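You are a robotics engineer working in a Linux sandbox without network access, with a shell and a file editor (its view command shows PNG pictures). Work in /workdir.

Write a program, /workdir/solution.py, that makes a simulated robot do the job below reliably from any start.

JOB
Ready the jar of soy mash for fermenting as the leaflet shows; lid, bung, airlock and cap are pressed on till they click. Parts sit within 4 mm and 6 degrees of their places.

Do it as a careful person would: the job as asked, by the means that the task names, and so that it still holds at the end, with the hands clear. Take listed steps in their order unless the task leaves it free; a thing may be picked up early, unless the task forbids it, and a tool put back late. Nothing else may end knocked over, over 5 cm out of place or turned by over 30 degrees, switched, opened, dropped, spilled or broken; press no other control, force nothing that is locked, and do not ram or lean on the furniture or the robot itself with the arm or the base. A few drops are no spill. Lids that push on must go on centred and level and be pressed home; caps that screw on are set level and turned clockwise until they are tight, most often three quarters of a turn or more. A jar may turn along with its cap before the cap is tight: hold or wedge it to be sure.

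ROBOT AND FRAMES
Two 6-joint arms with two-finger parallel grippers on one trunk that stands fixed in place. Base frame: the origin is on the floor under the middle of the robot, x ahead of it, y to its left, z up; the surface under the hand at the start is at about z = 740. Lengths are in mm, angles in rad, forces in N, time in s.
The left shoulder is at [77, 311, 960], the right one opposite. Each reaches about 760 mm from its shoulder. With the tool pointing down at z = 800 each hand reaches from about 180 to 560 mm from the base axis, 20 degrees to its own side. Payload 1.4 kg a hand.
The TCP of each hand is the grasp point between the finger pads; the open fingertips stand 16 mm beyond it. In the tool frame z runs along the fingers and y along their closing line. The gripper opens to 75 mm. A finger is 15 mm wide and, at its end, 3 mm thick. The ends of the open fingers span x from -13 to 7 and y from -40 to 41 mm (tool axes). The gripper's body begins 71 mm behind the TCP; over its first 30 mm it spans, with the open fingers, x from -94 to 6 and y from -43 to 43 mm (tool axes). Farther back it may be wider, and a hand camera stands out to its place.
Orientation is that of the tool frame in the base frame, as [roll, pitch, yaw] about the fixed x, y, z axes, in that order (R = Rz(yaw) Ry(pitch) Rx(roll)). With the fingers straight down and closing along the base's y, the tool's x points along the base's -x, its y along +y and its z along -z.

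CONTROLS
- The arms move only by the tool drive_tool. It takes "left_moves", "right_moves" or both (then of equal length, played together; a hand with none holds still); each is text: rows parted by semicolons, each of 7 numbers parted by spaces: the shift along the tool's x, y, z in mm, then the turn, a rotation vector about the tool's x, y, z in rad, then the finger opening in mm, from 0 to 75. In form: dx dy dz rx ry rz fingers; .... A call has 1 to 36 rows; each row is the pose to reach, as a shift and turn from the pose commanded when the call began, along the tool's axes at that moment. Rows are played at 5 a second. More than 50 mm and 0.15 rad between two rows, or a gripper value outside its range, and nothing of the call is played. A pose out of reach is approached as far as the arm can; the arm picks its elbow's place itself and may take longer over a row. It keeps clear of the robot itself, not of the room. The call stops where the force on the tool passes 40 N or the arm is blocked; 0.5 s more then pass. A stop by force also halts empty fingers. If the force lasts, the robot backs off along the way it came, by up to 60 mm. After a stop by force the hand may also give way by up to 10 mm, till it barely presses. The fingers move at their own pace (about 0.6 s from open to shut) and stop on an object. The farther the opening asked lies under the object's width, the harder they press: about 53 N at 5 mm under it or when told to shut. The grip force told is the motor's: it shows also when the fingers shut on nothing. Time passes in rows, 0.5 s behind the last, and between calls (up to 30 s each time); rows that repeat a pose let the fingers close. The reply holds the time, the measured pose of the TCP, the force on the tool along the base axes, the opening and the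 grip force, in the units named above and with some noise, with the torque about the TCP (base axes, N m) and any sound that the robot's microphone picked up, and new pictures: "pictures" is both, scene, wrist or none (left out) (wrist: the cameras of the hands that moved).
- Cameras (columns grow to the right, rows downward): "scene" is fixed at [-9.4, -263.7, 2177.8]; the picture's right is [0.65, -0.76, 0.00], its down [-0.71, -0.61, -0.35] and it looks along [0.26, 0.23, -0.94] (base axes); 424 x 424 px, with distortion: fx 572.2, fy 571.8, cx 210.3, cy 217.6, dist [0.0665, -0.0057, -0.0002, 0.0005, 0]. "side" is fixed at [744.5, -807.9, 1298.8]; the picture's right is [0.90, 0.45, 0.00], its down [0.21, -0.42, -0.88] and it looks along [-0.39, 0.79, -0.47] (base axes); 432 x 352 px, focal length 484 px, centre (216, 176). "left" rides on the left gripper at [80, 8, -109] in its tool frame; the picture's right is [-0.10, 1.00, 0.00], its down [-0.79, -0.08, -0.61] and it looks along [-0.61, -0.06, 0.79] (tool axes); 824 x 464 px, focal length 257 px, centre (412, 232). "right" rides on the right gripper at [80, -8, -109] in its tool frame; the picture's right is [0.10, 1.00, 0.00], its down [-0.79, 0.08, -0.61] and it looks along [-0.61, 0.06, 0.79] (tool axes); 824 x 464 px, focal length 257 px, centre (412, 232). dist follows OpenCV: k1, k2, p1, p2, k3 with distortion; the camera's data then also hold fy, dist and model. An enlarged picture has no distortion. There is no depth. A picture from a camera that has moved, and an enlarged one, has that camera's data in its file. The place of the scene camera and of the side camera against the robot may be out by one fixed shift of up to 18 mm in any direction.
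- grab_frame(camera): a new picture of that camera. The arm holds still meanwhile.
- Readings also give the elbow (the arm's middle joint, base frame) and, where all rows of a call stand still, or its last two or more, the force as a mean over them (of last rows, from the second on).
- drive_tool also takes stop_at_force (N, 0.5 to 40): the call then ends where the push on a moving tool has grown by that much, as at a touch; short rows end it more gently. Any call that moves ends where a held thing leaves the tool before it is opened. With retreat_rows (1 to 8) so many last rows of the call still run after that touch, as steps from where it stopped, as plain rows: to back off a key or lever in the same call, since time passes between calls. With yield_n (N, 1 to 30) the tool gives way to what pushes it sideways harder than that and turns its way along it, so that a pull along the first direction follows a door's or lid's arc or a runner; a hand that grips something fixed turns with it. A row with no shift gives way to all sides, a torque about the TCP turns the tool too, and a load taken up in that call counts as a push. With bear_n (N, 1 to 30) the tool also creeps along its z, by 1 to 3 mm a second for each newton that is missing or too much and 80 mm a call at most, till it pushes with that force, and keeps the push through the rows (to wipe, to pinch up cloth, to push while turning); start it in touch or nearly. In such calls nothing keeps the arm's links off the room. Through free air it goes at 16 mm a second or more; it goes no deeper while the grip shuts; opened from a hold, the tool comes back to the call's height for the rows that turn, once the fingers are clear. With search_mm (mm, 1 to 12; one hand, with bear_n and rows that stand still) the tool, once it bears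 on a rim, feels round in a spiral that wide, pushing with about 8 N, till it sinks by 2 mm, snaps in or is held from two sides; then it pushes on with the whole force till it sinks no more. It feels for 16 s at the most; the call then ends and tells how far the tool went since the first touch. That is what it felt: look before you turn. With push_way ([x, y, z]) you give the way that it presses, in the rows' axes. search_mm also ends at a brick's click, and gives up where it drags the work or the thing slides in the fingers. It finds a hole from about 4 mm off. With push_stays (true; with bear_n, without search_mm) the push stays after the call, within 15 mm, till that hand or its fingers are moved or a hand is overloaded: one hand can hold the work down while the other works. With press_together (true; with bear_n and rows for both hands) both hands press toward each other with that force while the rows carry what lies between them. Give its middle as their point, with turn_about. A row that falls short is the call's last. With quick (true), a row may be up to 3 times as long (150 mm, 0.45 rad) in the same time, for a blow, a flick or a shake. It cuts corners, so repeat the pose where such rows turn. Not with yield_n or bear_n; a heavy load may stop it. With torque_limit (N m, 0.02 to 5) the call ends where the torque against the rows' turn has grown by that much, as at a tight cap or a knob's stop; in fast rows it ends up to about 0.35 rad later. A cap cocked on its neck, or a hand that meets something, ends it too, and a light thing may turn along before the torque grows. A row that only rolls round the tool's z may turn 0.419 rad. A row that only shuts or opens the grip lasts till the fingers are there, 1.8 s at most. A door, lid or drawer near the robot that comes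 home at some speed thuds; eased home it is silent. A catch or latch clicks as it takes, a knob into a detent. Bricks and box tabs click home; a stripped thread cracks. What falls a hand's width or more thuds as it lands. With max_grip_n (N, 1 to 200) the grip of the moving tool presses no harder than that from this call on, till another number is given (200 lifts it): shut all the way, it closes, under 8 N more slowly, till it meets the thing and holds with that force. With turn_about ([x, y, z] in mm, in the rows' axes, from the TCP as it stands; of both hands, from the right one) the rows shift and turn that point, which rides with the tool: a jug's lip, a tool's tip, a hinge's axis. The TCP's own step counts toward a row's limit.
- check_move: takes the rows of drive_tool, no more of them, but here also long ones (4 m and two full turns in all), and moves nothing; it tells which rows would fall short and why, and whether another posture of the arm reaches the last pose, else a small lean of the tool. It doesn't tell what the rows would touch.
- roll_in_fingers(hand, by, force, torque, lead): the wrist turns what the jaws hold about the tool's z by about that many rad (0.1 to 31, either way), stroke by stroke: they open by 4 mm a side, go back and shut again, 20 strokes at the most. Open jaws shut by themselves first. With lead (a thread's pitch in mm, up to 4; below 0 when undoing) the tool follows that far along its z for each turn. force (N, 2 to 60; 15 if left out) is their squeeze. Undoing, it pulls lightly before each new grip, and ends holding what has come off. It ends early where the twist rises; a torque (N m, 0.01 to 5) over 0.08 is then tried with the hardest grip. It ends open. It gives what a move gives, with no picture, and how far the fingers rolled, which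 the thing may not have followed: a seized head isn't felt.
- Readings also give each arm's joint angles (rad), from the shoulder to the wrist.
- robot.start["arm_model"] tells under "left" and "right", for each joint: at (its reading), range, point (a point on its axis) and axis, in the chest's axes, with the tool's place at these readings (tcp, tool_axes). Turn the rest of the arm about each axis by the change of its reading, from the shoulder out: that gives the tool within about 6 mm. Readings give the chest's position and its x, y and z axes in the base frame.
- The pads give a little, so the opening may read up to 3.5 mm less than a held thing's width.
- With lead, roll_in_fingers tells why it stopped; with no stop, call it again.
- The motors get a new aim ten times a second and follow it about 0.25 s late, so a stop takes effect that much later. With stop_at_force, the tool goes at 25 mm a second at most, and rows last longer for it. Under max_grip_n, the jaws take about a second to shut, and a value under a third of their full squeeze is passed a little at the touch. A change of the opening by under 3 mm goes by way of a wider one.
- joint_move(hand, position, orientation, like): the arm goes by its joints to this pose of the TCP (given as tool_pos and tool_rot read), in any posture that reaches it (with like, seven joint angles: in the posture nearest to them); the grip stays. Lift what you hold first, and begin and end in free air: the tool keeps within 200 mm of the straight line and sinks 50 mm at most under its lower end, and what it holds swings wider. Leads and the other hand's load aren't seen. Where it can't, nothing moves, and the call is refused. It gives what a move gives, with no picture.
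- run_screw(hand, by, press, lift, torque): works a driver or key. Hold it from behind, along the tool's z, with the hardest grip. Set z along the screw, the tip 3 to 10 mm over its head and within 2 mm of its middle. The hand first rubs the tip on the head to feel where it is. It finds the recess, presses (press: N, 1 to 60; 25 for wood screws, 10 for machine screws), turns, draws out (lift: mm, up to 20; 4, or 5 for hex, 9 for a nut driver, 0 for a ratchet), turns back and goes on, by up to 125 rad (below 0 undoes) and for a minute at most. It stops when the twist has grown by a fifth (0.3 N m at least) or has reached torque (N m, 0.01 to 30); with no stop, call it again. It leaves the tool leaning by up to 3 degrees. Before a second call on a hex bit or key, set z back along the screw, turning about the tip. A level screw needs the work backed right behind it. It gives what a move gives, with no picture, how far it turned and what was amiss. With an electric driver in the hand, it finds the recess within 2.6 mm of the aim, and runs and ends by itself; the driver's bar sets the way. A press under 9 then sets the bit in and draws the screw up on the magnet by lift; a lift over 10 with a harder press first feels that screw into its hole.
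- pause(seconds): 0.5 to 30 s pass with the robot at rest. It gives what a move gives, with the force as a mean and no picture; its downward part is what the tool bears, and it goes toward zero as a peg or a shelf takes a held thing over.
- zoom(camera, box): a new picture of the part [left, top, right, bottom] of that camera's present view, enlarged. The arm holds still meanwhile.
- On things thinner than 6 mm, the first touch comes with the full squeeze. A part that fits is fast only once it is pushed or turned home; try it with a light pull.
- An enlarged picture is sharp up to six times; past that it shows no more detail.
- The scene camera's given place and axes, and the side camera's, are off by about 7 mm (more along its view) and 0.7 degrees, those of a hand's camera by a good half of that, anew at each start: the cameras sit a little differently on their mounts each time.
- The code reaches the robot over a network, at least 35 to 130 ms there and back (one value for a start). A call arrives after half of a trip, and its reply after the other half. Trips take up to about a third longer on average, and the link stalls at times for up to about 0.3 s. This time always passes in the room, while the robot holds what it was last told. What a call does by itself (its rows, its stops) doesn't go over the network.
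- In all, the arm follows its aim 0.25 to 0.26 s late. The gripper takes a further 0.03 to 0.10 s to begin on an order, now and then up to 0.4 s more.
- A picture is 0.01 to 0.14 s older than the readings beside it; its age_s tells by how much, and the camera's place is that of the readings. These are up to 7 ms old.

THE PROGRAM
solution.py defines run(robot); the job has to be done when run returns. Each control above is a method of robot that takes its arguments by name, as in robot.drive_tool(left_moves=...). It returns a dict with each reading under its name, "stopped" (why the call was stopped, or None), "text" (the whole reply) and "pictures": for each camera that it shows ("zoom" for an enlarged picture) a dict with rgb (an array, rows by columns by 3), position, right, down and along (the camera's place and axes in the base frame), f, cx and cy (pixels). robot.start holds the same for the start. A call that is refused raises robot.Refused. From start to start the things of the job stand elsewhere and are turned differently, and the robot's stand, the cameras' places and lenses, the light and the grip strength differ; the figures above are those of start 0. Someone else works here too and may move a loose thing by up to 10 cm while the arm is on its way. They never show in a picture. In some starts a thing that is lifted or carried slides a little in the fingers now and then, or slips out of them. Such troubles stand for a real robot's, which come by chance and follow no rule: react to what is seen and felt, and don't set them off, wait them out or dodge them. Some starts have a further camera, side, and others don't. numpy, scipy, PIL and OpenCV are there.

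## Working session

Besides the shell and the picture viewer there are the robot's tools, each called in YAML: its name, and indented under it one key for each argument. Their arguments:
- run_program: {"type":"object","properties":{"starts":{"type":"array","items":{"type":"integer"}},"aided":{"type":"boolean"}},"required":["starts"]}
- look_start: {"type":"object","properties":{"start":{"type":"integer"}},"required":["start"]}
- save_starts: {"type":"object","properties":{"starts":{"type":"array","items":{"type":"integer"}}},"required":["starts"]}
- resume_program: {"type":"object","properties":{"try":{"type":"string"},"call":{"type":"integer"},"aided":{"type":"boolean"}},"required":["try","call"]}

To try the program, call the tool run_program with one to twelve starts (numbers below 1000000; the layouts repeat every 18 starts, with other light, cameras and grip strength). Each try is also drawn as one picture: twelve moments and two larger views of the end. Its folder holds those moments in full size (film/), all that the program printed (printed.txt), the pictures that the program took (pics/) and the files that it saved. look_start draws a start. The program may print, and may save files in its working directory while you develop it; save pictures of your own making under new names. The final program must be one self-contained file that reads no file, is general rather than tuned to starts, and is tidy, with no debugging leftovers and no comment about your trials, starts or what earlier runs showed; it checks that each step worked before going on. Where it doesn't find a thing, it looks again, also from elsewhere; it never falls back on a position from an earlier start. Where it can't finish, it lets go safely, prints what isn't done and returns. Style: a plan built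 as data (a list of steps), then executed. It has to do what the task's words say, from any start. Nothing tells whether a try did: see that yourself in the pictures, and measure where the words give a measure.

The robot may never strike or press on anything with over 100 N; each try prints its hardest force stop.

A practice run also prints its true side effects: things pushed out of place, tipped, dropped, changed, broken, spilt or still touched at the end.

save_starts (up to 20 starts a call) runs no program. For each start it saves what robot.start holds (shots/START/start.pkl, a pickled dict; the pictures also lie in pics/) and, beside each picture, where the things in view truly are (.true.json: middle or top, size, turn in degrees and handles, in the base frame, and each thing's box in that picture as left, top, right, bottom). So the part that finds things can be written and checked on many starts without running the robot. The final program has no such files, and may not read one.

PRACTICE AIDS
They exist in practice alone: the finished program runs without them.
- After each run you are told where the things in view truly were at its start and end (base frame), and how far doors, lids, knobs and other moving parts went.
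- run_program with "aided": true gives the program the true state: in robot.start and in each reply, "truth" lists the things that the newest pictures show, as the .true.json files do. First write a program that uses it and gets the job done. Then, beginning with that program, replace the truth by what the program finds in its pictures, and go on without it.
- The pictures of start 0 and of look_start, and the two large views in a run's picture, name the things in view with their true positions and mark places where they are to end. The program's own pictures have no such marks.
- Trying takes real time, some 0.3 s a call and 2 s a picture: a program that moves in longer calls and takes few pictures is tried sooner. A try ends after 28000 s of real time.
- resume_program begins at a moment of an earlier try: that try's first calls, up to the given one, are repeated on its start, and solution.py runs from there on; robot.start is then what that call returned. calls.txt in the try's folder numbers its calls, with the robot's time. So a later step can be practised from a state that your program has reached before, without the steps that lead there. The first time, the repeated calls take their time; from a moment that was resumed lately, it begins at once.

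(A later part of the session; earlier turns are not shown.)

```bash
cd /workdir && cat src/80_work.py src/90_run.py; cat hooks.py
```

```text
# ---------------------------------------------------------------------------------- the work

def take(bench, step):
    """Measures a part from close by and picks it up; gives the transfer that this begins."""
    part = step.part
    for _ in range(4):
        transfer, before = plan_transfer(bench, step), bench.pose(part)
        arm = transfer.arm
        bench.move(arm, raised(transfer.pick))
        if part not in bench.look(arm, [part], slack=12):
            raise Setback(f"the {part.name} is not where it was")
        change = misfit(before, bench.pose(part))
        if length(change[:3]) < 6 and length(change[3:]) < 6 * DEGREE:
            break
    tool, site = transfer.pick.carried(before, bench.pose(part)), transfer.hold.site
    arm.opening = site.width + GAPE
    arm.glide(raised(tool, 30))
    arm.glide(tool, 5)
    arm.settle(tool, GRIP_POINT, 1.0)
    if not arm.grips(site):
        raise Setback(f"the fingers missed the {part.name}")
    arm.load, arm.load_seat, arm.hold = part, arm.tool.inverse() * bench.pose(part), transfer.hold
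    lift_load(bench, arm)
    bench.forget_clicks()
    return transfer


def lift_load(bench, arm):
    """Lifts the load clear of all things; one that does not come along is let go."""
    part = arm.load
    if not arm.comes_loose():
        release(bench, arm)
        raise Setback(f"the {part.name} is stuck")
    bench.lift(arm, 25)


def resume(bench, step):
    """The transfer that goes on with a part still in a hand; None if there is no such part."""
    for arm in bench.arms:
        if arm.load:
            for cost, tool in rate_places(bench, arm, step, [arm.hold]).values():
                return Transfer(cost, arm, arm.hold, arm.tool, tool)
            put_aside(bench, arm)
    return None


def release(bench, arm):
    """Lets go of the load, opening as far as there is room, and lifts the hand off it."""
    part, obstacles = arm.load, bench.obstacles(without=arm.load)
    bench.marks[part] = Landmark(bench.pose(part), 5, 5, 0.15)
    arm.load = None
    roomy = [gape for gape in (14, 20) if clearance(hand_cloud(arm.width + gape), [arm.tool], obstacles)[0] > 3]
    arm.set_fingers(arm.width + max(roomy, default=8))
    if arm.width < arm.opening - 4:
        raise Setback(f"the fingers do not open from the {part.name}")
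    bench.lift(arm, 25)


def lay_down(bench, arm, tool):
    bench.move(arm, raised(tool))
    arm.glide(tool, 5)
    release(bench, arm)


def put_aside(bench, arm):
    """Lays the load on bare table."""
    places = [place for pose in staging_poses(bench, arm, arm.load)
              for place in rate_holds(bench, arm, arm.load, pose, [arm.hold]).values()]
    if not places:
        raise Setback(f"there is no room for the {arm.load.name}")
    lay_down(bench, arm, min(places, key=lambda place: place[0])[1])


def watch(bench, arm, step, slack):
    """Measures the held part and its base with both hands' cameras; if need be, again and more widely."""
    for slack in slack, slack + 12:
        bench.marks[step.part] = Landmark(bench.pose(step.part), 1.5 + slack / 4, 1.5 + slack / 4, (2 + slack / 2) * DEGREE)
        found = []
        for hand in arm, bench.other(arm):
            found += bench.look(hand, [step.part, step.base], slack)
            arm.load_seat = arm.tool.inverse() * bench.marks[step.part].pose
        missing = [thing for thing in (step.part, step.base) if thing not in found]
        if not missing:
            return
    raise Setback(f"the {missing[0].name} is not to be seen")


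def tool_for(bench, arm, pose):
    """The tool pose that brings the load to a pose."""
    return arm.tool.carried(bench.pose(arm.load), pose)


def align(bench, arm, step):
    """Brings the held part upright and centred, just over the mouth of its base."""
    for tolerance in 0.6, 0.7, 0.8, 1.0, 1.2, 1.5, 2.0:
        goal = tool_for(bench, arm, over_base(bench, step, step.entry + 3))
        if length(goal.position - arm.tool.position) > 4:
            arm.glide(goal, 4)
        arm.settle(goal, arm.load_seat.position)
        watch(bench, arm, step, 0)
        miss = misfit(bench.pose(step.part), over_base(bench, step, step.entry + 3))
        if length(miss[:2]) < tolerance and -4 < miss[2] < 2.2 and length(miss[3:]) < 2.5 * DEGREE:
            return
    raise Setback(f"the {step.part.name} does not come into line")


def lower(bench, arm, step):
    """Lowers the held part into its base and tells whether it went in.

    A part that clicks stops short of its catch; any other goes as deep as there is room for the fingers.
    """
    def depth():
        return over_base(bench, step, step.entry).position[2] - bench.pose(step.part).position[2]

    depths = step.depth + np.arange(1 if step.clicks else step.slide + 1)
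    tools = [tool_for(bench, arm, over_base(bench, step, step.entry - depth)) for depth in depths]
    gaps = clearance(hand_cloud(arm.width + 9), [tool.moved(-5 * UP) for tool in tools], bench.obstacles(without=step.part))
    last = max(np.cumprod(gaps > 0).sum() - 1, 0)
    for _ in range(3):
        if depths[last] - depth() > 10 and depth() > 2:
            arm.glide(tools[last], 3)
        elif depths[last] - depth() > 1.5:
            arm.dip(min(depths[last] - depth(), 8))
    return depth() > min(depths[last] / 2, depths[last] - 2.5)


def approach(bench, step, transfer):
    """Takes the working hand over the base of a step, and the other to where it can watch."""
    bench.move(transfer.arm, transfer.place.moved(UP * (step.depth + 25)))
    bench.move(bench.other(transfer.arm), watch_post(bench, step, transfer))


def insert(bench, step, transfer):
    """Carries the held part to its base, puts it in and lets go."""
    arm = transfer.arm
    approach(bench, step, transfer)
    watch(bench, arm, step, 12)
    arm.glide(tool_for(bench, arm, over_base(bench, step, step.entry + 14)))
    for _ in range(4):
        align(bench, arm, step)
        if lower(bench, arm, step) or not arm.comes_loose():
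            return release(bench, arm)
        arm.glide(tool_for(bench, arm, over_base(bench, step, step.entry + 10)), 4)
        watch(bench, arm, step, 5)
    raise Setback(f"the {step.part.name} does not go in")


def check(bench, step, proud=0.0):
    """Measures whether a part sits in its place, or at most so far proud of it; a no is measured twice."""
    for arms, slack in (bench.arms, 5), (bench.arms[::-1], 15):
        bench.marks[step.part] = Landmark(over_base(bench, step, step.seat + proud / 3), 2.5, 3 + proud / 3, 0.06)
        found = [thing for arm in arms for thing in bench.look(arm, [step.part, step.base], slack)]
        miss = misfit(over_base(bench, step, step.seat), bench.pose(step.part))
        lean = (8 if proud else 5) * DEGREE
        if step.part in found and length(miss[:2]) < 4 and -3 < miss[2] < 3 + proud and length(miss[3:]) < lean:
            return True
    if step.part not in found:
        del bench.marks[step.part]
        raise Setback(f"the {step.part.name} is not to be seen in its place")
    return False


def press_home(bench, arm, step):
    """Presses on a part with the fingertips, harder each time, until it clicks.

    The part is not gripped meanwhile, so that its snap cannot wrench the one under it loose.
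    """
    top = bench.pose(step.part).at(step.part.shape.height)
    over = arm.tool.moved(top + 3 * UP - arm.tool.outward(FINGERTIP))
    arm.set_fingers(step.span)
    arm.glide(over.moved(10 * UP))
    arm.glide(over, 4)
    arm.settle(over, FINGERTIP, 0.6)
    arm.dip(arm.tool.outward(FINGERTIP)[2] - over_base(bench, step, step.seat).at(step.part.shape.height)[2])
    for force in 4, 7, 11, 16, 20, 24:
        if not bench.clicked:
            with contextlib.suppress(Setback):
                arm.press(force)
    bench.lift(arm, 20)


def secure(bench, arm, step):
    """Presses a part home if it needs that, and tells whether the step is then done."""
    if step.clicks and not bench.clicked:
        if not check(bench, step, step.entry - step.seat - 4.5):
            return False
        press_home(bench, arm, step)
    return check(bench, step) and (bench.clicked or not step.clicks)


def inspect(bench, step):
    """Takes both hands to where they see the place of a part, and gives the one that could press on it."""
    bench.marks[step.part] = Landmark(over_base(bench, step, step.seat))
    places = [Transfer(cost, arm, hold, tool, tool) for arm in bench.arms
              for hold, (cost, tool) in rate_places(bench, arm, step, possible_holds(step.part)).items()]
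    if not places:
        raise Setback(f"the {step.base.name} is out of reach")
    transfer = min(places, key=lambda place: place.cost)
    approach(bench, step, transfer)
    return transfer.arm


def fit(bench, step):
    """Does one step of the plan. A part that is nowhere on the table may be in its place already."""
    if step.base not in bench.marks:
        raise Setback(f"the {step.base.name} is not to be seen")
    if step.part not in bench.marks and secure(bench, inspect(bench, step), step):
        return
    for _ in range(5):
        transfer = resume(bench, step) or take(bench, step)
        if not transfer.final:
            lay_down(bench, transfer.arm, transfer.place)
            continue
        insert(bench, step, transfer)
        if secure(bench, transfer.arm, step):
            return
    raise Setback(f"the {step.part.name} does not stay in its place")


def withdraw(bench):
    """Frees the hands after a setback. A part that is still well held stays in its hand."""
    for arm in bench.arms:
        if arm.load and not arm.grips(arm.hold.site):
            del bench.marks[arm.load]
            arm.load = None
        if arm.load:
            lift_load(bench, arm)
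            continue
        if arm.opening == 0:
            arm.set_fingers(arm.width + 8)
        bench.lift(arm, 10)
def carry_out(bench):
    """Works through the plan. After a setback it withdraws, looks over the whole table again and goes on."""
    setbacks = 0
    while len(bench.done) < len(PLAN) and setbacks < 5:
        step = PLAN[len(bench.done)]
        try:
            if setbacks:
                withdraw(bench)
                bench.survey()
            fit(bench, step)
            bench.complete(step)
            setbacks = 0
        except Setback as setback:
            print(f"Setback: {setback}.")
            setbacks += 1
    bench.park()


def run(robot):
    bench = Bench(robot)
    bench.survey()
    bench.calibrate()
    carry_out(bench)
"""dev harness: tracing, overlays, checkpoints"""
import os,sys,pickle,time,traceback,re,functools
os.environ['OMP_NUM_THREADS']='1'
import numpy as np,cv2
import main
from main import *
from ld import draw,TH,rough
np.set_printoptions(precision=1,suppress=True,linewidth=200)
cv2.setNumThreads(1)
class S: calls=0;truth={};t=0;pic=0;f=None;bench=None;views=[];t0=time.time()
def say(*a):
    if S.f is None: S.f=open('trace.txt','w')
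    print('[%d %.0f]'%(S.calls,S.t),*a,file=S.f,flush=True)
class Tap:
    def __init__(s,robot,start=None): s._r=robot;s.start=start or robot.start;s.Refused=robot.Refused;s.note(robot.start)
    def note(s,r):
        S.t=r.get('time_s',S.t)
        if r.get('truth'): S.truth=r['truth']
    def __getattr__(s,n):
        f=getattr(s._r,n)
        def g(**k):
            try: r=f(**k)
            except s.Refused as e: say('REFUSED',n,e);raise
            S.calls+=1;s.note(r);S.last=r
            ex=[l for l in r['text'].split('\n') if l.strip() and not re.match(r'\s*(time_s|left_|right_|chest|\(|picture|zoom)',l)]
            if r['stopped'] or (ex and n!='zoom' and any(w in r['text'] for w in('sound','click','thud','heard','short'))): say('CALL',n,r['stopped'],[e for e in ex if 'joints allow' not in e])
            return r
        return g
NAME={v:k for k,v in TH.items()};NAME[WEIGHTS[1]]='stoneware weight'
def truth_err(thing,pose):
    T=[t for t in S.truth if t['name']==NAME.get(thing)]
    if not T: return ''
    c=lambda t:(rough(t).at(thing.shape.height/2) if thing is JAR else np.array(t['centre']))
    t=min(T,key=lambda t:length(c(t)-pose.at(thing.shape.height/2)))
    return 'vsTruth %s tilt %.1f/%.1f'%(pose.at(thing.shape.height/2)-c(t),pose.tilt/DEGREE,t['tilt'])
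def wrap(owner,name,after=None,before=None):
    f=getattr(owner,name)
    @functools.wraps(f)
    def g(*a,**k):
        if before: before(*a,**k)
        r=f(*a,**k)
        if after: after(r,*a,**k)
        return r
    setattr(owner,name,g)
FITS=[]
wrap(main,'find_shape',lambda m,view,shape,guess,radius,*a,**k:FITS.append((view,shape,guess,m,radius,a,list(view.screens))))
def after_look(found,bench,arm,wanted=(),*a,**k):
    if not FITS: say('look',arm.side,'nothing');return
    v=FITS[0][0];img=v.rgb.copy();S.pic+=1;nm={t.shape:t for t in bench.marks};out=[]
    for view,shape,guess,m,radius,tilt,scr in FITS:
        view.screens=scr;t=nm.get(shape) if shape not in(WEIGHTS[0].shape,WEIGHTS[1].shape) else [w for w in WEIGHTS if w.shape is shape][0]
        if t is None: continue
        if t in found: draw(view,[(shape,bench.marks[t].pose)],img,sp=7)
        elif t in wanted: draw(view,[(shape,guess)],img,col=(0,0,255),sp=7)
        out.append('%s%s q%.2f'%('' if t in found else '!',t.name[-7:],m.quality)+(' d%s'%(bench.marks[t].pose.position-guess.position) if t in wanted else ''))
    cv2.imwrite('L%03d.jpg'%S.pic,cv2.cvtColor(img[::-1,::-1],cv2.COLOR_RGB2BGR),[1,88])
    pickle.dump([dict(pic=dict(rgb=cv2.imencode('.png',v.rgb)[1],f=v.focal,c=v.centre),pose=v.pose)]+[dict(name=nm[sh].name if sh in nm else '',guess=g,match=m,radius=r,tilt=tl,screens=[(nm[b].name if b in nm else b if isinstance(b,Fingers) else 'PALM' if b is PALM else 'CAM',p) for b,p in scr]) for _,sh,g,m,r,tl,scr in FITS],open('L%03d.pkl'%S.pic,'wb'))
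    say('look L%03d'%S.pic,arm.side[0],'; '.join(out));FITS.clear()
    for t in wanted:
        if t in found and S.last.get('truth') and arm.side==S.worker: say('      ',t.name[-7:],truth_err(t,bench.marks[t].pose))
S.worker=''
wrap(Bench,'look',after_look,lambda *a,**k:FITS.clear())
def desc(t): z=t.axis;return '%s az%.0f p%.0f'%(t.position.round(),np.arctan2(z[1],z[0])/DEGREE,np.arccos(np.clip(-z[2],-1,1))/DEGREE)
def after_plan(T,bench,step,*a,**k): S.worker=T.arm.side;say('plan',step.part.name,T.arm.side,'final' if T.final else 'STAGE','c%.1f h%.0f ph%.0f'%(T.cost,T.hold.site.height,T.hold.pitch/DEGREE),desc(T.pick),'->',desc(T.place))
wrap(main,'plan_transfer',after_plan)
wrap(Arm,'set_fingers',lambda r,arm,o,**k:say('fingers %.0f -> %.1f'%(o,arm.width),'tool',arm.tool.position,'F',arm.force))
def before_press(arm,force): S.z=arm.tool.position
wrap(Arm,'press',lambda r,arm,f:say('press',f,'moved',arm.tool.position-S.z,'F',arm.force,'clicked',arm.clicked),before_press)
def before_settle(*a,**k): S.c0=S.calls
KF=[]
def before_kick(arm,step): S.kj=arm.joints.copy();S.kk=arm.kicks.copy()
def after_kick(r,arm,step):
    if not KF: KF.append(open('kicks.txt','w'))
    print(S.calls,arm.side[0],arm.load.name[-6:].strip() if arm.load else '-',*(step*1e3).round(1),'|',*((arm.joints-S.kj)*1e3).round(1),'|',*(S.kk[(step>0).astype(int),np.arange(6)]*1e3).round(1),file=KF[0],flush=True)
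wrap(Arm,'kick',after_kick,before_kick)
wrap(Arm,'comes_loose',lambda r,arm:say('comes_loose',r,arm.tool.position-S.z),lambda arm:before_press(arm,0))
wrap(Arm,'settle',lambda r,arm,goal,point=np.zeros(3),*a,**k:say('settle n=%d'%(S.calls-S.c0),(arm.tool*Pose(point)).step_to(goal*Pose(point))*[1,1,1,57,57,57]),before_settle)
def rel(bench,step,h): return misfit(over_base(bench,step,h),bench.pose(step.part))*[1,1,1,57,57,57]
wrap(main,'watch',lambda r,bench,arm,step,*a,**k:say('   held-vs-entry',rel(bench,step,step.entry)[:5]))
wrap(main,'lower',lambda r,bench,arm,step:say('lower',r,'vs seat',rel(bench,step,step.seat)[:5],'F',arm.force))
wrap(main,'check',lambda r,bench,step,*a:say('CHECK',step.part.name,a,r,rel(bench,step,step.seat)[:5]))
wrap(Arm,'dip',lambda r,arm,d:say('dip %.1f'%d,'moved',arm.tool.position-S.z,'F',arm.force),lambda arm,d:before_press(arm,0))
def after_survey(r,bench):
    v=bench.overview.view;img=v.rgb.copy();v.screens=[];draw(v,[(t.shape,m.pose) for t,m in bench.marks.items()],img);S.pic+=1
    cv2.imwrite('S%03d.jpg'%S.pic,cv2.cvtColor(img,cv2.COLOR_RGB2BGR),[1,85]);pickle.dump(dict(rgb=cv2.imencode('.png',v.rgb)[1],f=v.focal,c=v.centre,pose=v.pose,truth=S.truth,done=len(bench.done)),open('S%03d.pkl'%S.pic,'wb'))
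    say('survey S%03d'%S.pic,'missing',[t.name for t in bench.SEARCH_ORDER+[SLEEVE] if t not in bench.marks])
wrap(Bench,'survey',after_survey)
def after_cal(r,bench):
    S.truth=bench.robot.start.get('truth',[])
    for t,m in bench.marks.items():
        if t in NAME: say('   ',t.name[-8:],truth_err(t,m.pose))
wrap(Bench,'calibrate',after_cal)
_init=Setback.__init__
def sb(self,*a): say('SETBACK',*a);Exception.__init__(self,*a)
Setback.__init__=sb
SHARED={id(o):n for n,o in [*vars(main).items(),*[('WEIGHTS[%d]'%i,w) for i,w in enumerate(WEIGHTS)],*[('PLAN[%d]'%i,w) for i,w in enumerate(PLAN)]] if isinstance(o,(Thing,Shape,Step))}
SHARED.update({id(eval(n).shape):n+'.shape' for n in list(SHARED.values()) if isinstance(eval(n),Thing)})
class P(pickle.Pickler):
    def persistent_id(s,o):
        if isinstance(o,Tap): return 'ROBOT'
        if isinstance(o,np.ndarray) and o.ndim>=2 and o.size>100000: return 'np.zeros((2,2,3))'
        return SHARED.get(id(o))
def checkpoint(bench,step):
    n=len(bench.done);say('=== STEP',n,step.part.name,'real %.0f cpu %.0f'%(time.time()-S.t0,time.process_time()))
    if not os.path.exists('ck%d.pkl'%n):
        with open('ck%d.pkl'%n,'wb') as f: pickle.dump((S.calls,S.pic,bench.robot.start),f);P(f).dump(bench)
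    if n>=S.stop: raise KeyboardInterrupt
wrap(main,'fit',before=checkpoint)
def restore(path,robot):
    with open(path,'rb') as f:
        S.calls,S.pic,start=pickle.load(f);ROBOT=Tap(robot,start)
        class U(pickle.Unpickler):
            def persistent_load(s,n): return ROBOT if n=='ROBOT' else eval(n)
        return U(f).load()
def go(robot,resume=None,stop=99):
    S.stop=stop
    try:
        if resume: carry_out(restore(resume,robot))
        else: main.run(Tap(robot))
    except KeyboardInterrupt: pass
    except Exception: say(traceback.format_exc());print(traceback.format_exc()[-300:])
    say('END real %.0f cpu %.0f'%(time.time()-S.t0,time.process_time()))
```

```bash
cd /workdir; cat ev.sh tr.sh sh.py t18.py t17.py; ls runs | tail -20
```

```text
#!/bin/bash
# ev.sh run : key events
grep -E "=== STEP|SETBACK|heard|CHECK.*False|lower False|END|Traceback|REFUSED" /workdir/runs/$1/trace.txt | sed -E "s/CALL drive_tool //; s/=== STEP/S/; s/ cpu [0-9]+//" | cut -c1-${2:-90} | tr '\n' '|' ; echo
#!/bin/bash
# tr.sh run from to [width]
sed -n "/=== STEP $2 /,/=== STEP $3 \|Traceback/p" /workdir/runs/$1/trace.txt | grep -v "vsTruth" | cut -c1-${4:-130}
import sys,glob,cv2,numpy as np
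# usage: sh.py scale run:idx,idx ...
sc=float(sys.argv[1]);ims=[]
for a in sys.argv[2:]:
    r,idx=a.split(':')
    for i in idx.split(','):
        im=cv2.imread(glob.glob(f'/workdir/runs/{r}/[LS]{int(i):03d}.jpg')[0])
        if im.shape[1]==824: im=im[:,110:714]
        else: k=464/im.shape[0];im=cv2.resize(im,None,fx=k,fy=k,interpolation=cv2.INTER_AREA)
        im=cv2.resize(im,None,fx=sc,fy=sc,interpolation=cv2.INTER_AREA).copy();cv2.putText(im,r[-3:]+':'+i,(3,14),0,.5,(0,255,255),1);ims.append(im)
cols=min(len(ims),max(1,int(1850/ims[0].shape[1])));h=max(i.shape[0] for i in ims);w=max(i.shape[1] for i in ims)
M=np.zeros((h*((len(ims)+cols-1)//cols),w*cols,3),np.uint8)
for k,i in enumerate(ims): M[h*(k//cols):h*(k//cols)+i.shape[0],w*(k%cols):w*(k%cols)+i.shape[1]]=i
cv2.imwrite('/tmp/a.png',M)
from ld import *
import main
ALL={t.name:t for t in [JAR,SLEEVE,LOW_POST,HIGH_POST,PLATE,*WEIGHTS,RING,LID,BUNG,AIRLOCK,FLOAT,CAP,THERMOMETER]}
def load_look(p):
    L=pickle.load(open(p,'rb'));v=View.__new__(View);d=L[0]['pic']
    v.rgb=cv2.imdecode(d['rgb'],1);v.size=np.array(v.rgb.shape[1::-1]);v.focal=d['f'];v.centre=d['c'];v.pose=L[0]['pose']
    for e in L[1:]:
        e['screens']=[(b if isinstance(b,Fingers) else PALM if b=='PALM' else CAMERA_HOUSING if b=='CAM' else ALL[b].shape,q) for b,q in e['screens']]
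    return v,L[1:]
def refit(v,e,f=None):
    v.screens=e['screens'];return (f or main.find_shape)(v,ALL[e['name']].shape,e['guess'],e['radius'],*e['tilt'])
if __name__=='__main__':
  for run,n in (('034_start149',179),('034_start149',180),('034_start145',179),('034_start145',180),('034_start145',182)):
    v,E=load_look(f'runs/{run}/L{n}.pkl');e=E[0];v.screens=e['screens'];sh=ALL[e['name']].shape
    print(run,n,e['name'],'r%.0f'%e['radius'],np.array(e['tilt']),'q%.2f'%e['match'].quality,'guess',e['guess'].at(33),'tilt %.0f'%(e['guess'].tilt/DEGREE))
    rng=np.random.default_rng(0);R=[];t0=time.time()
    for i in range(150):
        ax=turn(rng.normal(0,.12,3))@e['guess'].axis;p=Pose.along(e['guess'].at(33)+rng.normal(0,4,3)-33*ax,ax)
        m=fit_edges(v,sh,p,*e['tilt']);R.append(m)
    R.sort(key=lambda m:-m.quality);print('   %.0f ms/fit'%((time.time()-t0)/.15),[round(m.quality,2) for m in R[:12]],R[0].pose.at(33),'tilt %.0f'%(R[0].pose.tilt/DEGREE))
from ld import *
import re
# per picture: plate match vs weight match
for run in sys.argv[1:]:
    for p in sorted(glob.glob(f'runs/{run}/L*.pkl')):
        try: L=pickle.load(open(p,'rb'))
        except Exception as e: print(e);break
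        d={e['name']:e for e in L[1:]}
        if 'pressing plate' in d and any('weight' in e['name'] for e in L[1:3]):
            m=d['pressing plate']['match'];w=[e for e in L[1:3] if 'weight' in e['name']][0]['match']
            if w.pose.position[2]<850 or w.pose.position[2]>885: continue
            ray=unit((m.pose.position-L[0]['pose'].position)*[1,1,0]);ac=np.cross(UP,ray)
            sd=np.sqrt(m.covariance.diagonal())
            print(p[-12:-4],'q%.2f'%m.quality,'tilt along %.1f across %.1f'%(m.pose.axis@ray*57,m.pose.axis@ac*57),'sd tilt %.2f'%(sd[3:5].max()*57),'w-stem across %.1f along %.1f'%((w.pose.position-m.pose.at(47))@ac,(w.pose.position-m.pose.at(47))@ray),'foot-across %.1f'%((w.pose.position-m.pose.position)@ac),'z %.1f'%m.pose.position[2])
025_start126
025_start127
025_start128
025_start129
025_start132
025_start134
026_start129
027_start129
028_start129
029_start129
030_start129
031_start129
032_start129
033_start129
034_start144
034_start145
034_start149
034_start151
034_start152
034_start154
```

View /workdir/start0/pics/000_side.png

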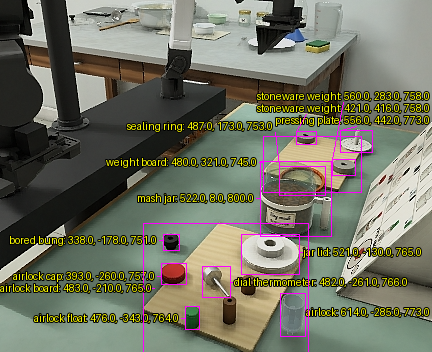

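```bash
cd /workdir && for s in 144 145 149 151 152 154; do echo "--- $s"; ./ev.sh 034_start$s 70 | cut -c1-2600; done
```

```text
--- 144
[28 81] S 0 pressing plate real 161|[69 156] S 1 first weight real 295|[111 238] lower False vs seat [-0.8 -0.2 40.6 -1.   0.3] F [-4.6  2.5 |[146 282] S 2 second weight real 554|[177 359] S 3 sealing ring real 712|[188 395] SETBACK the left arm did not get there (stopped in row 9 (le|[204 415] S 3 sealing ring real 807|[231 499] S 4 lid real 949|[277 613] None ['heard: snap']|[281 616] S 5 bung real 1210|[319 702] None ['heard: snap']|[323 705] S 6 airlock real 1386|[364 792] None ['heard: snap']|[368 795] S 7 float real 1578|[398 869] S 8 cap real 1718|[440 969] CHECK cap (5.5,) False [ 0.4 -0.4 11.6 -0.1  0.3]|[460 1046] lower False vs seat [ 0.3 -1.5 10.   0.2 -0.1] F [-5.2  4.5|[487 1088] CHECK cap (5.5,) False [-2.2  2.  13.4  0.3  0.3]|[559 1232] CHECK cap (5.5,) False [-1.9  1.8 12.8  0.2  0.3]|[611 1352] CHECK cap (5.5,) False [-2.2  1.9 13.2  0.3  0.4]|[635 1416] None ['heard: pop']|[703 1527] CHECK cap (5.5,) False [-0.1 -0.  10.4  0.4  0.1]|[703 1527] SETBACK the cap does not stay in its place|[715 1558] S 8 cap real 3719|[715 1558] SETBACK the cap cannot be taken as it lies|[727 1584] S 8 cap real 3762|[727 1584] SETBACK the cap cannot be taken as it lies|[739 1609] S 8 cap real 3810|[739 1609] SETBACK the cap cannot be taken as it lies|[751 1632] S 8 cap real 3863|[751 1632] SETBACK the cap cannot be taken as it lies|[751 1632] END real 3869|
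--- 145
[31 78] S 0 pressing plate real 156|[61 140] S 1 first weight real 263|[86 200] S 2 second weight real 366|[123 273] S 3 sealing ring real 509|[151 333] S 4 lid real 638|[189 433] None ['heard: snap']|[193 436] S 5 bung real 856|[229 520] None ['heard: snap']|[233 523] S 6 airlock real 1026|[280 620] None ['heard: snap']|[284 623] S 7 float real 1245|[345 732] S 8 cap real 1469|[390 819] CHECK cap (5.5,) False [ 1.7  1.  10.  -0.   0.4]|[420 885] CHECK cap (5.5,) False [ 0.3 -0.  11.  -0.1  0.5]|[461 969] CHECK cap (5.5,) False [ 4.6  3.3 14.5 -0.1  0.7]|[497 1061] None ['heard: snap']|[506 1068] CHECK cap () False [ 0.3  0.3  9.9 -0.1  0.4]|[513 1100] None ['heard: pop']|[527 1124] SETBACK the airlock is not to be seen|[544 1158] S 8 cap real 2484|[567 1232] CHECK cap (5.5,) False [  3.5 -16.3   3.2  -0.2   0.3]|[600 1320] CHECK cap (5.5,) False [  6.7 -18.2   3.3  -0.2   0.1]|[639 1425] None ['heard: snap']|[643 1428] S 9 thermometer real 3214|[645 1472] SETBACK the right arm did not get there (out of reach)|[662 1490] S 9 thermometer real 3372|[663 1528] SETBACK the right arm did not get there (out of reach)|[680 1542] S 9 thermometer real 3480|[716 1665] SETBACK the right arm did not get there (stopped in row 7 (|[735 1678] S 9 thermometer real 3717|[782 1841] END real 4020|
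--- 149
[31 87] S 0 pressing plate real 175|[56 146] S 1 first weight real 273|[83 207] S 2 second weight real 390|[133 304] S 3 sealing ring real 568|[162 367] S 4 lid real 688|[207 480] None ['heard: snap']|[211 484] S 5 bung real 924|[244 560] lower False vs seat [-0.8 -0.6  7.4 -1.3  1. ] F [-2.9 -1.1 |[278 617] None ['heard: snap']|[282 620] S 6 airlock real 1234|[340 740] None ['heard: snap']|[344 743] S 7 float real 1492|[375 820] S 8 cap real 1633|[405 895] CHECK cap (5.5,) False [ 0.7 -3.2 10.4 -0.1  0.2]|[425 956] lower False vs seat [ 0.7  0.8  8.7 -0.6  0.2] F [-5.7 -3.4 |[447 999] lower False vs seat [-0.5  0.7  8.7 -1.   0.8] F [-3.4 -3.4 |[470 1039] CHECK cap (5.5,) False [-0.1 -0.3 10.2 -0.1  0.3]|[498 1115] CHECK cap (5.5,) False [ 0.  -0.1 10.3 -0.1  0.3]|[532 1203] CHECK cap (5.5,) False [-0.2 -0.2 10.3 -0.1  0.3]|[585 1341] CHECK cap (5.5,) False [  1.9 -11.4   6.7  -0.1   0.2]|[585 1341] SETBACK the cap does not stay in its place|[600 1372] S 8 cap real 2988|[607 1407] CHECK cap (5.5,) False [  3.9 -20.1   3.   -0.1   0.2]|[654 1562] None ['heard: snap']|[658 1565] S 9 thermometer real 3466|[737 1824] lower False vs seat [ 2.5 -2.1 55.4 -1.7 -0.9] F [-4.4  1.8|[781 1931] CHECK thermometer () False [  8.8 -14.9 -17.1   1.    0.6]|[837 2120] SETBACK the thermometer is not to be seen in its place|[853 2161] S 9 thermometer real 4711|[853 2161] SETBACK the thermometer cannot be taken as it lies|[868 2189] S 9 thermometer real 4767|[868 2189] SETBACK the thermometer cannot be taken as it lies|[883 2218] S 9 thermometer real 4826|[883 2218] SETBACK the thermometer cannot be taken as it lies|[898 2243] S 9 thermometer real 4882|[898 2243] SETBACK the thermometer cannot be taken as it lies|[898 2243] END real 4888|
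--- 151
[30 76] S 0 pressing plate real 155|[71 154] S 1 first weight real 289|[104 218] S 2 second weight real 418|[125 279] lower False vs seat [ 1.8 -2.2 26.7 -0.1 -0.4] F [-5.4  2.7 |[146 311] lower False vs seat [ 1.5 -1.8 26.6 -0.  -0.2] F [-4.5  2.8 |[179 360] lower False vs seat [ 2.4 -0.9 26.7 -0.2 -0.3] F [-4.   3.2 |[219 415] S 3 sealing ring real 891|[264 511] S 4 lid real 1097|[317 636] None ['heard: snap']|[321 640] S 5 bung real 1370|[362 723] None ['heard: snap']|[366 726] S 6 airlock real 1543|[425 847] None ['heard: snap']|[429 850] S 7 float real 1818|[467 939] S 8 cap real 2019|[495 1016] CHECK cap (5.5,) False [3.4 2.6 7.4 0.1 0.2]|[564 1173] CHECK cap (5.5,) False [6.  1.2 8.8 0.1 0.1]|[606 1284] None ['heard: snap']|[615 1290] CHECK cap () False [7.2 1.2 8.5 0.1 0. ]|[620 1322] None ['heard: pop']|[652 1403] stopped in row 13 (left hand): the force on the tool passed|[652 1403] SETBACK the left arm did not get there (stopped in row 13 (|[658 1408] SETBACK the cap is not to be seen in its place|[676 1444] S 8 cap real 3251|[735 1624] SETBACK the airlock is not to be seen|[754 1665] S 8 cap real 3746|[808 1842] None ['heard: thud', 'stops so far: 1, the hardest at 40 N'|[814 1845] CHECK cap (5.5,) False [ 27.2  -2.6 -17.9  -1.1  -4.3]|[817 1899] SETBACK the cap is not where it was|[834 1916] S 8 cap real 4364|[912 2218] None ['heard: thud', 'stops so far: 1, the hardest at 40 N'|[917 2219] SETBACK the cap is not to be seen in its place|[934 2266] S 8 cap real 5197|[970 2436] None ['heard: pop', 'stops so far: 1, the hardest at 40 N']|[976 2445] SETBACK the left arm did not get there (stopped in row 6 (l|[980 2470] END real 5610|
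--- 152
[28 85] S 0 pressing plate real 157|[73 165] S 1 first weight real 295|[118 257] S 2 second weight real 464|[179 366] S 3 sealing ring real 686|[211 456] S 4 lid real 865|[243 544] None ['heard: snap']|[247 547] S 5 bung real 1059|[301 661] None ['heard: snap']|[305 664] S 6 airlock real 1316|[355 762] None ['heard: snap']|[359 765] S 7 float real 1513|[389 838] S 8 cap real 1645|[423 928] CHECK cap (5.5,) False [ 0.3  0.2 11.6  0.   0.3]|[462 1031] None ['heard: snap']|[468 1034] CHECK cap () False [ 2.3  1.2  9.6 -0.1  0.5]|[473 1062] None ['heard: pop']|[496 1116] None ['heard: thud']|[502 1119] CHECK cap (5.5,) False [  6.2  31.8 -26.7   6.6  -0.1]|[504 1145] SETBACK the cap is not where it was|[517 1167] S 8 cap real 2377|[517 1167] SETBACK the cap cannot be taken as it lies|[529 1192] S 8 cap real 2424|[529 1192] SETBACK the cap cannot be taken as it lies|[541 1219] S 8 cap real 2474|[541 1219] SETBACK the cap cannot be taken as it lies|[553 1245] S 8 cap real 2531|[553 1245] SETBACK the cap cannot be taken as it lies|[553 1245] END real 2539|
--- 154
[28 76] S 0 pressing plate real 145|[64 146] S 1 first weight real 273|[92 217] lower False vs seat [ 0.  -0.7 42.5 -0.1 -0. ] F [-3.   1.3  |[108 239] S 2 second weight real 433|[137 306] lower False vs seat [ 0.6 -0.4 26.2  0.2 -0.6] F [-3.   1.4 |[156 336] lower False vs seat [ 1.8 -0.3 25.4 -0.3 -0.4] F [-3.6  2.2 |[181 369] S 3 sealing ring real 733|[207 438] S 4 lid real 863|[248 544] None ['heard: snap']|[252 548] S 5 bung real 1086|[300 645] None ['heard: snap']|[304 649] S 6 airlock real 1277|[369 769] None ['heard: snap']|[373 772] S 7 float real 1500|[414 862] S 8 cap real 1658|[461 1020] CHECK cap (5.5,) False [ 0.3  0.5 11.9 -0.   0.2]|[496 1112] CHECK cap (5.5,) False [ 0.3  0.1 11.3  0.2  0.3]|[544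 1221] None ['heard: snap']|[553 1231] S 9 thermometer real 2408|[554 1272] SETBACK the left arm did not get there (out of reach)|[568 1292] S 9 thermometer real 2536|[570 1333] SETBACK the left arm did not get there (out of reach)|[584 1349] S 9 thermometer real 2664|[586 1390] SETBACK the left arm did not get there (out of reach)|[600 1406] S 9 thermometer real 2805|[602 1447] SETBACK the left arm did not get there (out of reach)|[616 1463] S 9 thermometer real 2920|[618 1504] SETBACK the left arm did not get there (out of reach)|[621 1517] END real 3020|
```

```bash
cd /workdir && ./tr.sh 034_start145 0 3 150 | cut -c1-170 | head -90
```

```text
[31 78] === STEP 0 pressing plate real 156 cpu 37
[31 78] plan pressing plate left final c1.2 h39 ph42 [634. 287. 796.] az0 p30 -> [520. -29. 859.] az-36 p42
[33 86] look L008 l g plate q0.87 d[-1.6  0.5 -0.3]
[35 90] settle n=0 [-0.8 -0.5 -1.1  0.   0.  -0.1]
[36 91] fingers 0 -> 10.2 tool [632.5 288.7 796.4] F [-0.5  0.4  0.2]
[37 93] comes_loose True [-0.2  0.7 11.1]
[41 110] look L009 l jar q0.75 d[-0.8  0.1 -0.1]; g plate q0.86 d[-1.2  0.8 -2.8]; lid q0.87; airlock q0.77; !sleeve q0.52; gh post q0.91; cap q0.80; 
[42 110] look L010 r jar q0.81 d[ 0.1 -0.1  0.1]; g plate q0.83 d[ 0.2 -0.2 -0. ]; ng ring q0.86; sleeve q0.91;  weight q0.94;  weight q0.92
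[42 110]    held-vs-entry [-0.5  0.6 18.8  0.5 -0. ]
[51 126] settle n=7 [-0.2 -0.1 -0.4 -0.2  0.2 -0.2]
[52 126] look L011 l jar q0.65 d[-0.   0.2 -0. ]; g plate q0.83 d[-0.5 -0.2 -0.7]; lid q0.88; gh post q0.93; cap q0.79; float q0.81; ow post q0.90
[53 126] look L012 r jar q0.76 d[0.1 0.  0. ]; g plate q0.87 d[-0.  0. -0.]; ng ring q0.84; sleeve q0.91;  weight q0.90;  weight q0.94
[53 126]    held-vs-entry [-0.3 -0.3  2.7  0.1 -0.2]
[54 130] dip 8.0 moved [-0.8 -0.  -8. ] F [-0.2 -0.7 -0.1]
[56 135] dip 1.8 moved [ 0.1 -0.3 -1.8] F [ 0.4 -0.9  1.4]
[56 135] lower True vs seat [ 0.6 -0.5 -0.   0.  -0.2] F [ 0.4 -0.9  1.4]
[57 136] fingers 30 -> 30.2 tool [521.9 -29.6 855.4] F [-0.2 -0.4 -0.2]
[59 140] fingers 75 -> 74.9 tool [520.3 -28.8 890. ] F [-1.1  1.   0. ]
[60 140] look L013 l jar q0.73 d[-0.2  0.2 -0.1]; g plate q0.87 d[ 0.7 -0.8  0.1]; lid q0.83; !sleeve q0.36; gh post q0.92; cap q0.74; float q0.80; ow
[61 140] look L014 r jar q0.66 d[-0.   0.1  0.1]; g plate q0.83 d[ 0.2 -0.2 -0.2]; ng ring q0.74; sleeve q0.91;  weight q0.90
[61 140] CHECK pressing plate () True [ 0.9 -1.1 -0.1 -0.  -0.1]
[61 140] === STEP 1 first weight real 263 cpu 50
[61 140] plan first weight left final c2.0 h15 ph36 [452. 292. 774.] az-5 p36 -> [520. -29. 863.] az-36 p36
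[63 151] look L015 l  weight q0.82 d[-0.1 -0.2 -0. ]
[66 156] settle n=1 [-0.5 -0.2  0.1  0.1  0.1 -0.1]
[67 158] fingers 0 -> 52.7 tool [452.5 291.8 773.8] F [-0.2  0.2  0.5]
[68 160] comes_loose True [ 0.2  0.1 15.9]
[73 179] look L016 l g plate q0.89 d[ 0. -0.  0.];  weight q0.90 d[ 0.3  0.3 -0.5]; jar q0.74; lid q0.85; !sleeve q0.51; gh post q0.90; cap q0.75; bun
[74 179] look L017 r g plate q0.77 d[-0.1 -0.   0. ];  weight q0.91 d[-1.8  1.3  0.9]; jar q0.75;  weight q0.90
[74 179]    held-vs-entry [-2.1  2.7 24.7  0.9  0.2]
[77 189] settle n=1 [ 0.1  0.3 -0.4 -0.1  0.2 -0.1]
[78 189] look L018 l !g plate q0.80 d[-0.   0.1  0. ];  weight q0.82 d[ 0.1 -0.4 -0.5]; lid q0.85; !sleeve q0.53; gh post q0.92; cap q0.74; float q0.6
[79 189] look L019 r g plate q0.70 d[-0.  -0.1  0. ];  weight q0.68 d[-0.2  0.3  0.6]; jar q0.73;  weight q0.88
[79 189]    held-vs-entry [-0.2 -0.3  3.4  1.1 -0.3]
[80 193] dip 8.0 moved [-1.2  0.5 -6.4] F [-4.2  2.6  0.1]
[81 195] lower True vs seat [ 0.2 -0.5 28.8 -0.2  0.2] F [ 2.  -0.9 -0.2]
[82 196] fingers 61 -> 60.4 tool [522.3 -30.7 861.6] F [ 0.1 -0.9 -0.4]
[84 200] fingers 75 -> 74.8 tool [521.6 -30.5 891.6] F [-1.5 -0.3 -0.5]
[85 200] look L020 l g plate q0.88 d[-0.1 -0.1 -0. ];  weight q0.76 d[ 0.7 -0.   0.2]; jar q0.64; lid q0.81; !sleeve q0.32
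[86 200] look L021 r g plate q0.66 d[-0.1  0.  -0. ];  weight q0.79 d[ 0. -0. -0.]; jar q0.72;  weight q0.87
[86 200] CHECK first weight () True [ 0.9  0.   0.2 -0.4 -0.1]
[86 200] === STEP 2 second weight real 366 cpu 65
[86 200] plan second weight left final c1.8 h15 ph36 [452. 202. 774.] az-14 p36 -> [521. -29. 867.] az-48 p36
[88 212] look L022 l  weight q0.86 d[-0. -0.  0.]
[92 219] settle n=2 [ 0.6  0.6  1.2 -0.1 -0.   0. ]
[93 221] fingers 0 -> 52.5 tool [451.6 201.1 772.8] F [-0.8 -0.8  0.4]
[94 223] comes_loose True [ 0.2  0.9 15.1]
[99 238] look L023 l g plate q0.87 d[ 0.1 -0.1  0. ];  weight q0.94 d[-0.9 -1.  -1.4]; jar q0.79; lid q0.89; airlock q0.67; sleeve q0.59;  weight q0.8
[100 238] look L024 r g plate q0.78 d[-0.  -0.1  0. ];  weight q0.93 d[-1.5  1.9  1.2]; jar q0.75;  weight q0.88
[100 238]    held-vs-entry [-1.1  1.8 25.   0.8 -0. ]
[105 250] settle n=3 [-0.2  0.1 -1.4  0.1  0.2  0.1]
[106 250] look L025 l !g plate q0.79 d[ 0.   0.2 -0. ];  weight q0.86 d[ 0.  -1.1  0.1]; lid q0.79; sleeve q0.59;  weight q0.67; gh post q0.91; cap q0
[107 250] look L026 r g plate q0.78 d[-0. -0. -0.];  weight q0.75 d[-0.   0.   0.3];  weight q0.85
[107 250]    held-vs-entry [ 0.2 -1.3  4.8 -0.2 -0.2]
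[110 257] settle n=3 [ 0.3  0.1  0.5 -0.2  0.1 -0.2]
[111 257] look L027 l !g plate q0.80 d[-0.1  0.  -0. ];  weight q0.87 d[ 0.8  0.2 -0.6]; lid q0.82;  weight q0.63; gh post q0.90; cap q0.69; float q0.
[112 257] look L028 r g plate q0.79 d[ 0.  -0.1 -0. ];  weight q0.81 d[-0.5  0.5  0.4];  weight q0.86
[112 257]    held-vs-entry [0.1 0.8 2.4 0.2 0. ]
[113 261] settle n=1 [-0.3 -0.2  0.5 -0.1 -0.   0.1]
[114 261] look L029 l !g plate q0.79 d[-0.   0.1  0. ];  weight q0.88 d[ 0.3 -0.5 -0.3]; lid q0.85; sleeve q0.66;  weight q0.59; gh post q0.92; cap q0
[115 261] look L030 r g plate q0.78 d[ 0.  -0.1  0. ];  weight q0.80 d[-0.5  0.5  0.3];  weight q0.82
[115 261]    held-vs-entry [0.2 0.1 2.5 0.  0.1]
[116 265] dip 8.0 moved [-0.1  0.8 -7. ] F [-5.5  3.  -0.3]
[117 267] dip 8.0 moved [ 0.  -0.3 -4.6] F [ 0.8 -0.3  1.4]
[118 269] dip 3.8 moved [-0.7 -0.5 -1.8] F [-1.4  1.  -0.2]
[118 269] lower True vs seat [-0.8  0.3 15.   0.4  0.8] F [-1.4  1.  -0.2]
[119 270] fingers 60 -> 60.3 tool [521.3 -29.2 865.1] F [1.5 0.3 0.8]
[121 273] fingers 75 -> 75.1 tool [520.8 -28.  890.6] F [ 0.3 -1.3  0.4]
[122 273] look L031 l g plate q0.74 d[ 0.1 -1.4 -0.6];  weight q0.69 d[-1.1 -0.6 -1.1]; jar q0.68; lid q0.84; sleeve q0.70
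[123 273] look L032 r g plate q0.73 d[-1.2  1.   0.8];  weight q0.78 d[-1.   1.3  1.2]; jar q0.71
[123 273] CHECK second weight () True [-1.1  1.4 -0.1  0.  -0.4]
[123 273] === STEP 3 sealing ring real 509 cpu 86
```

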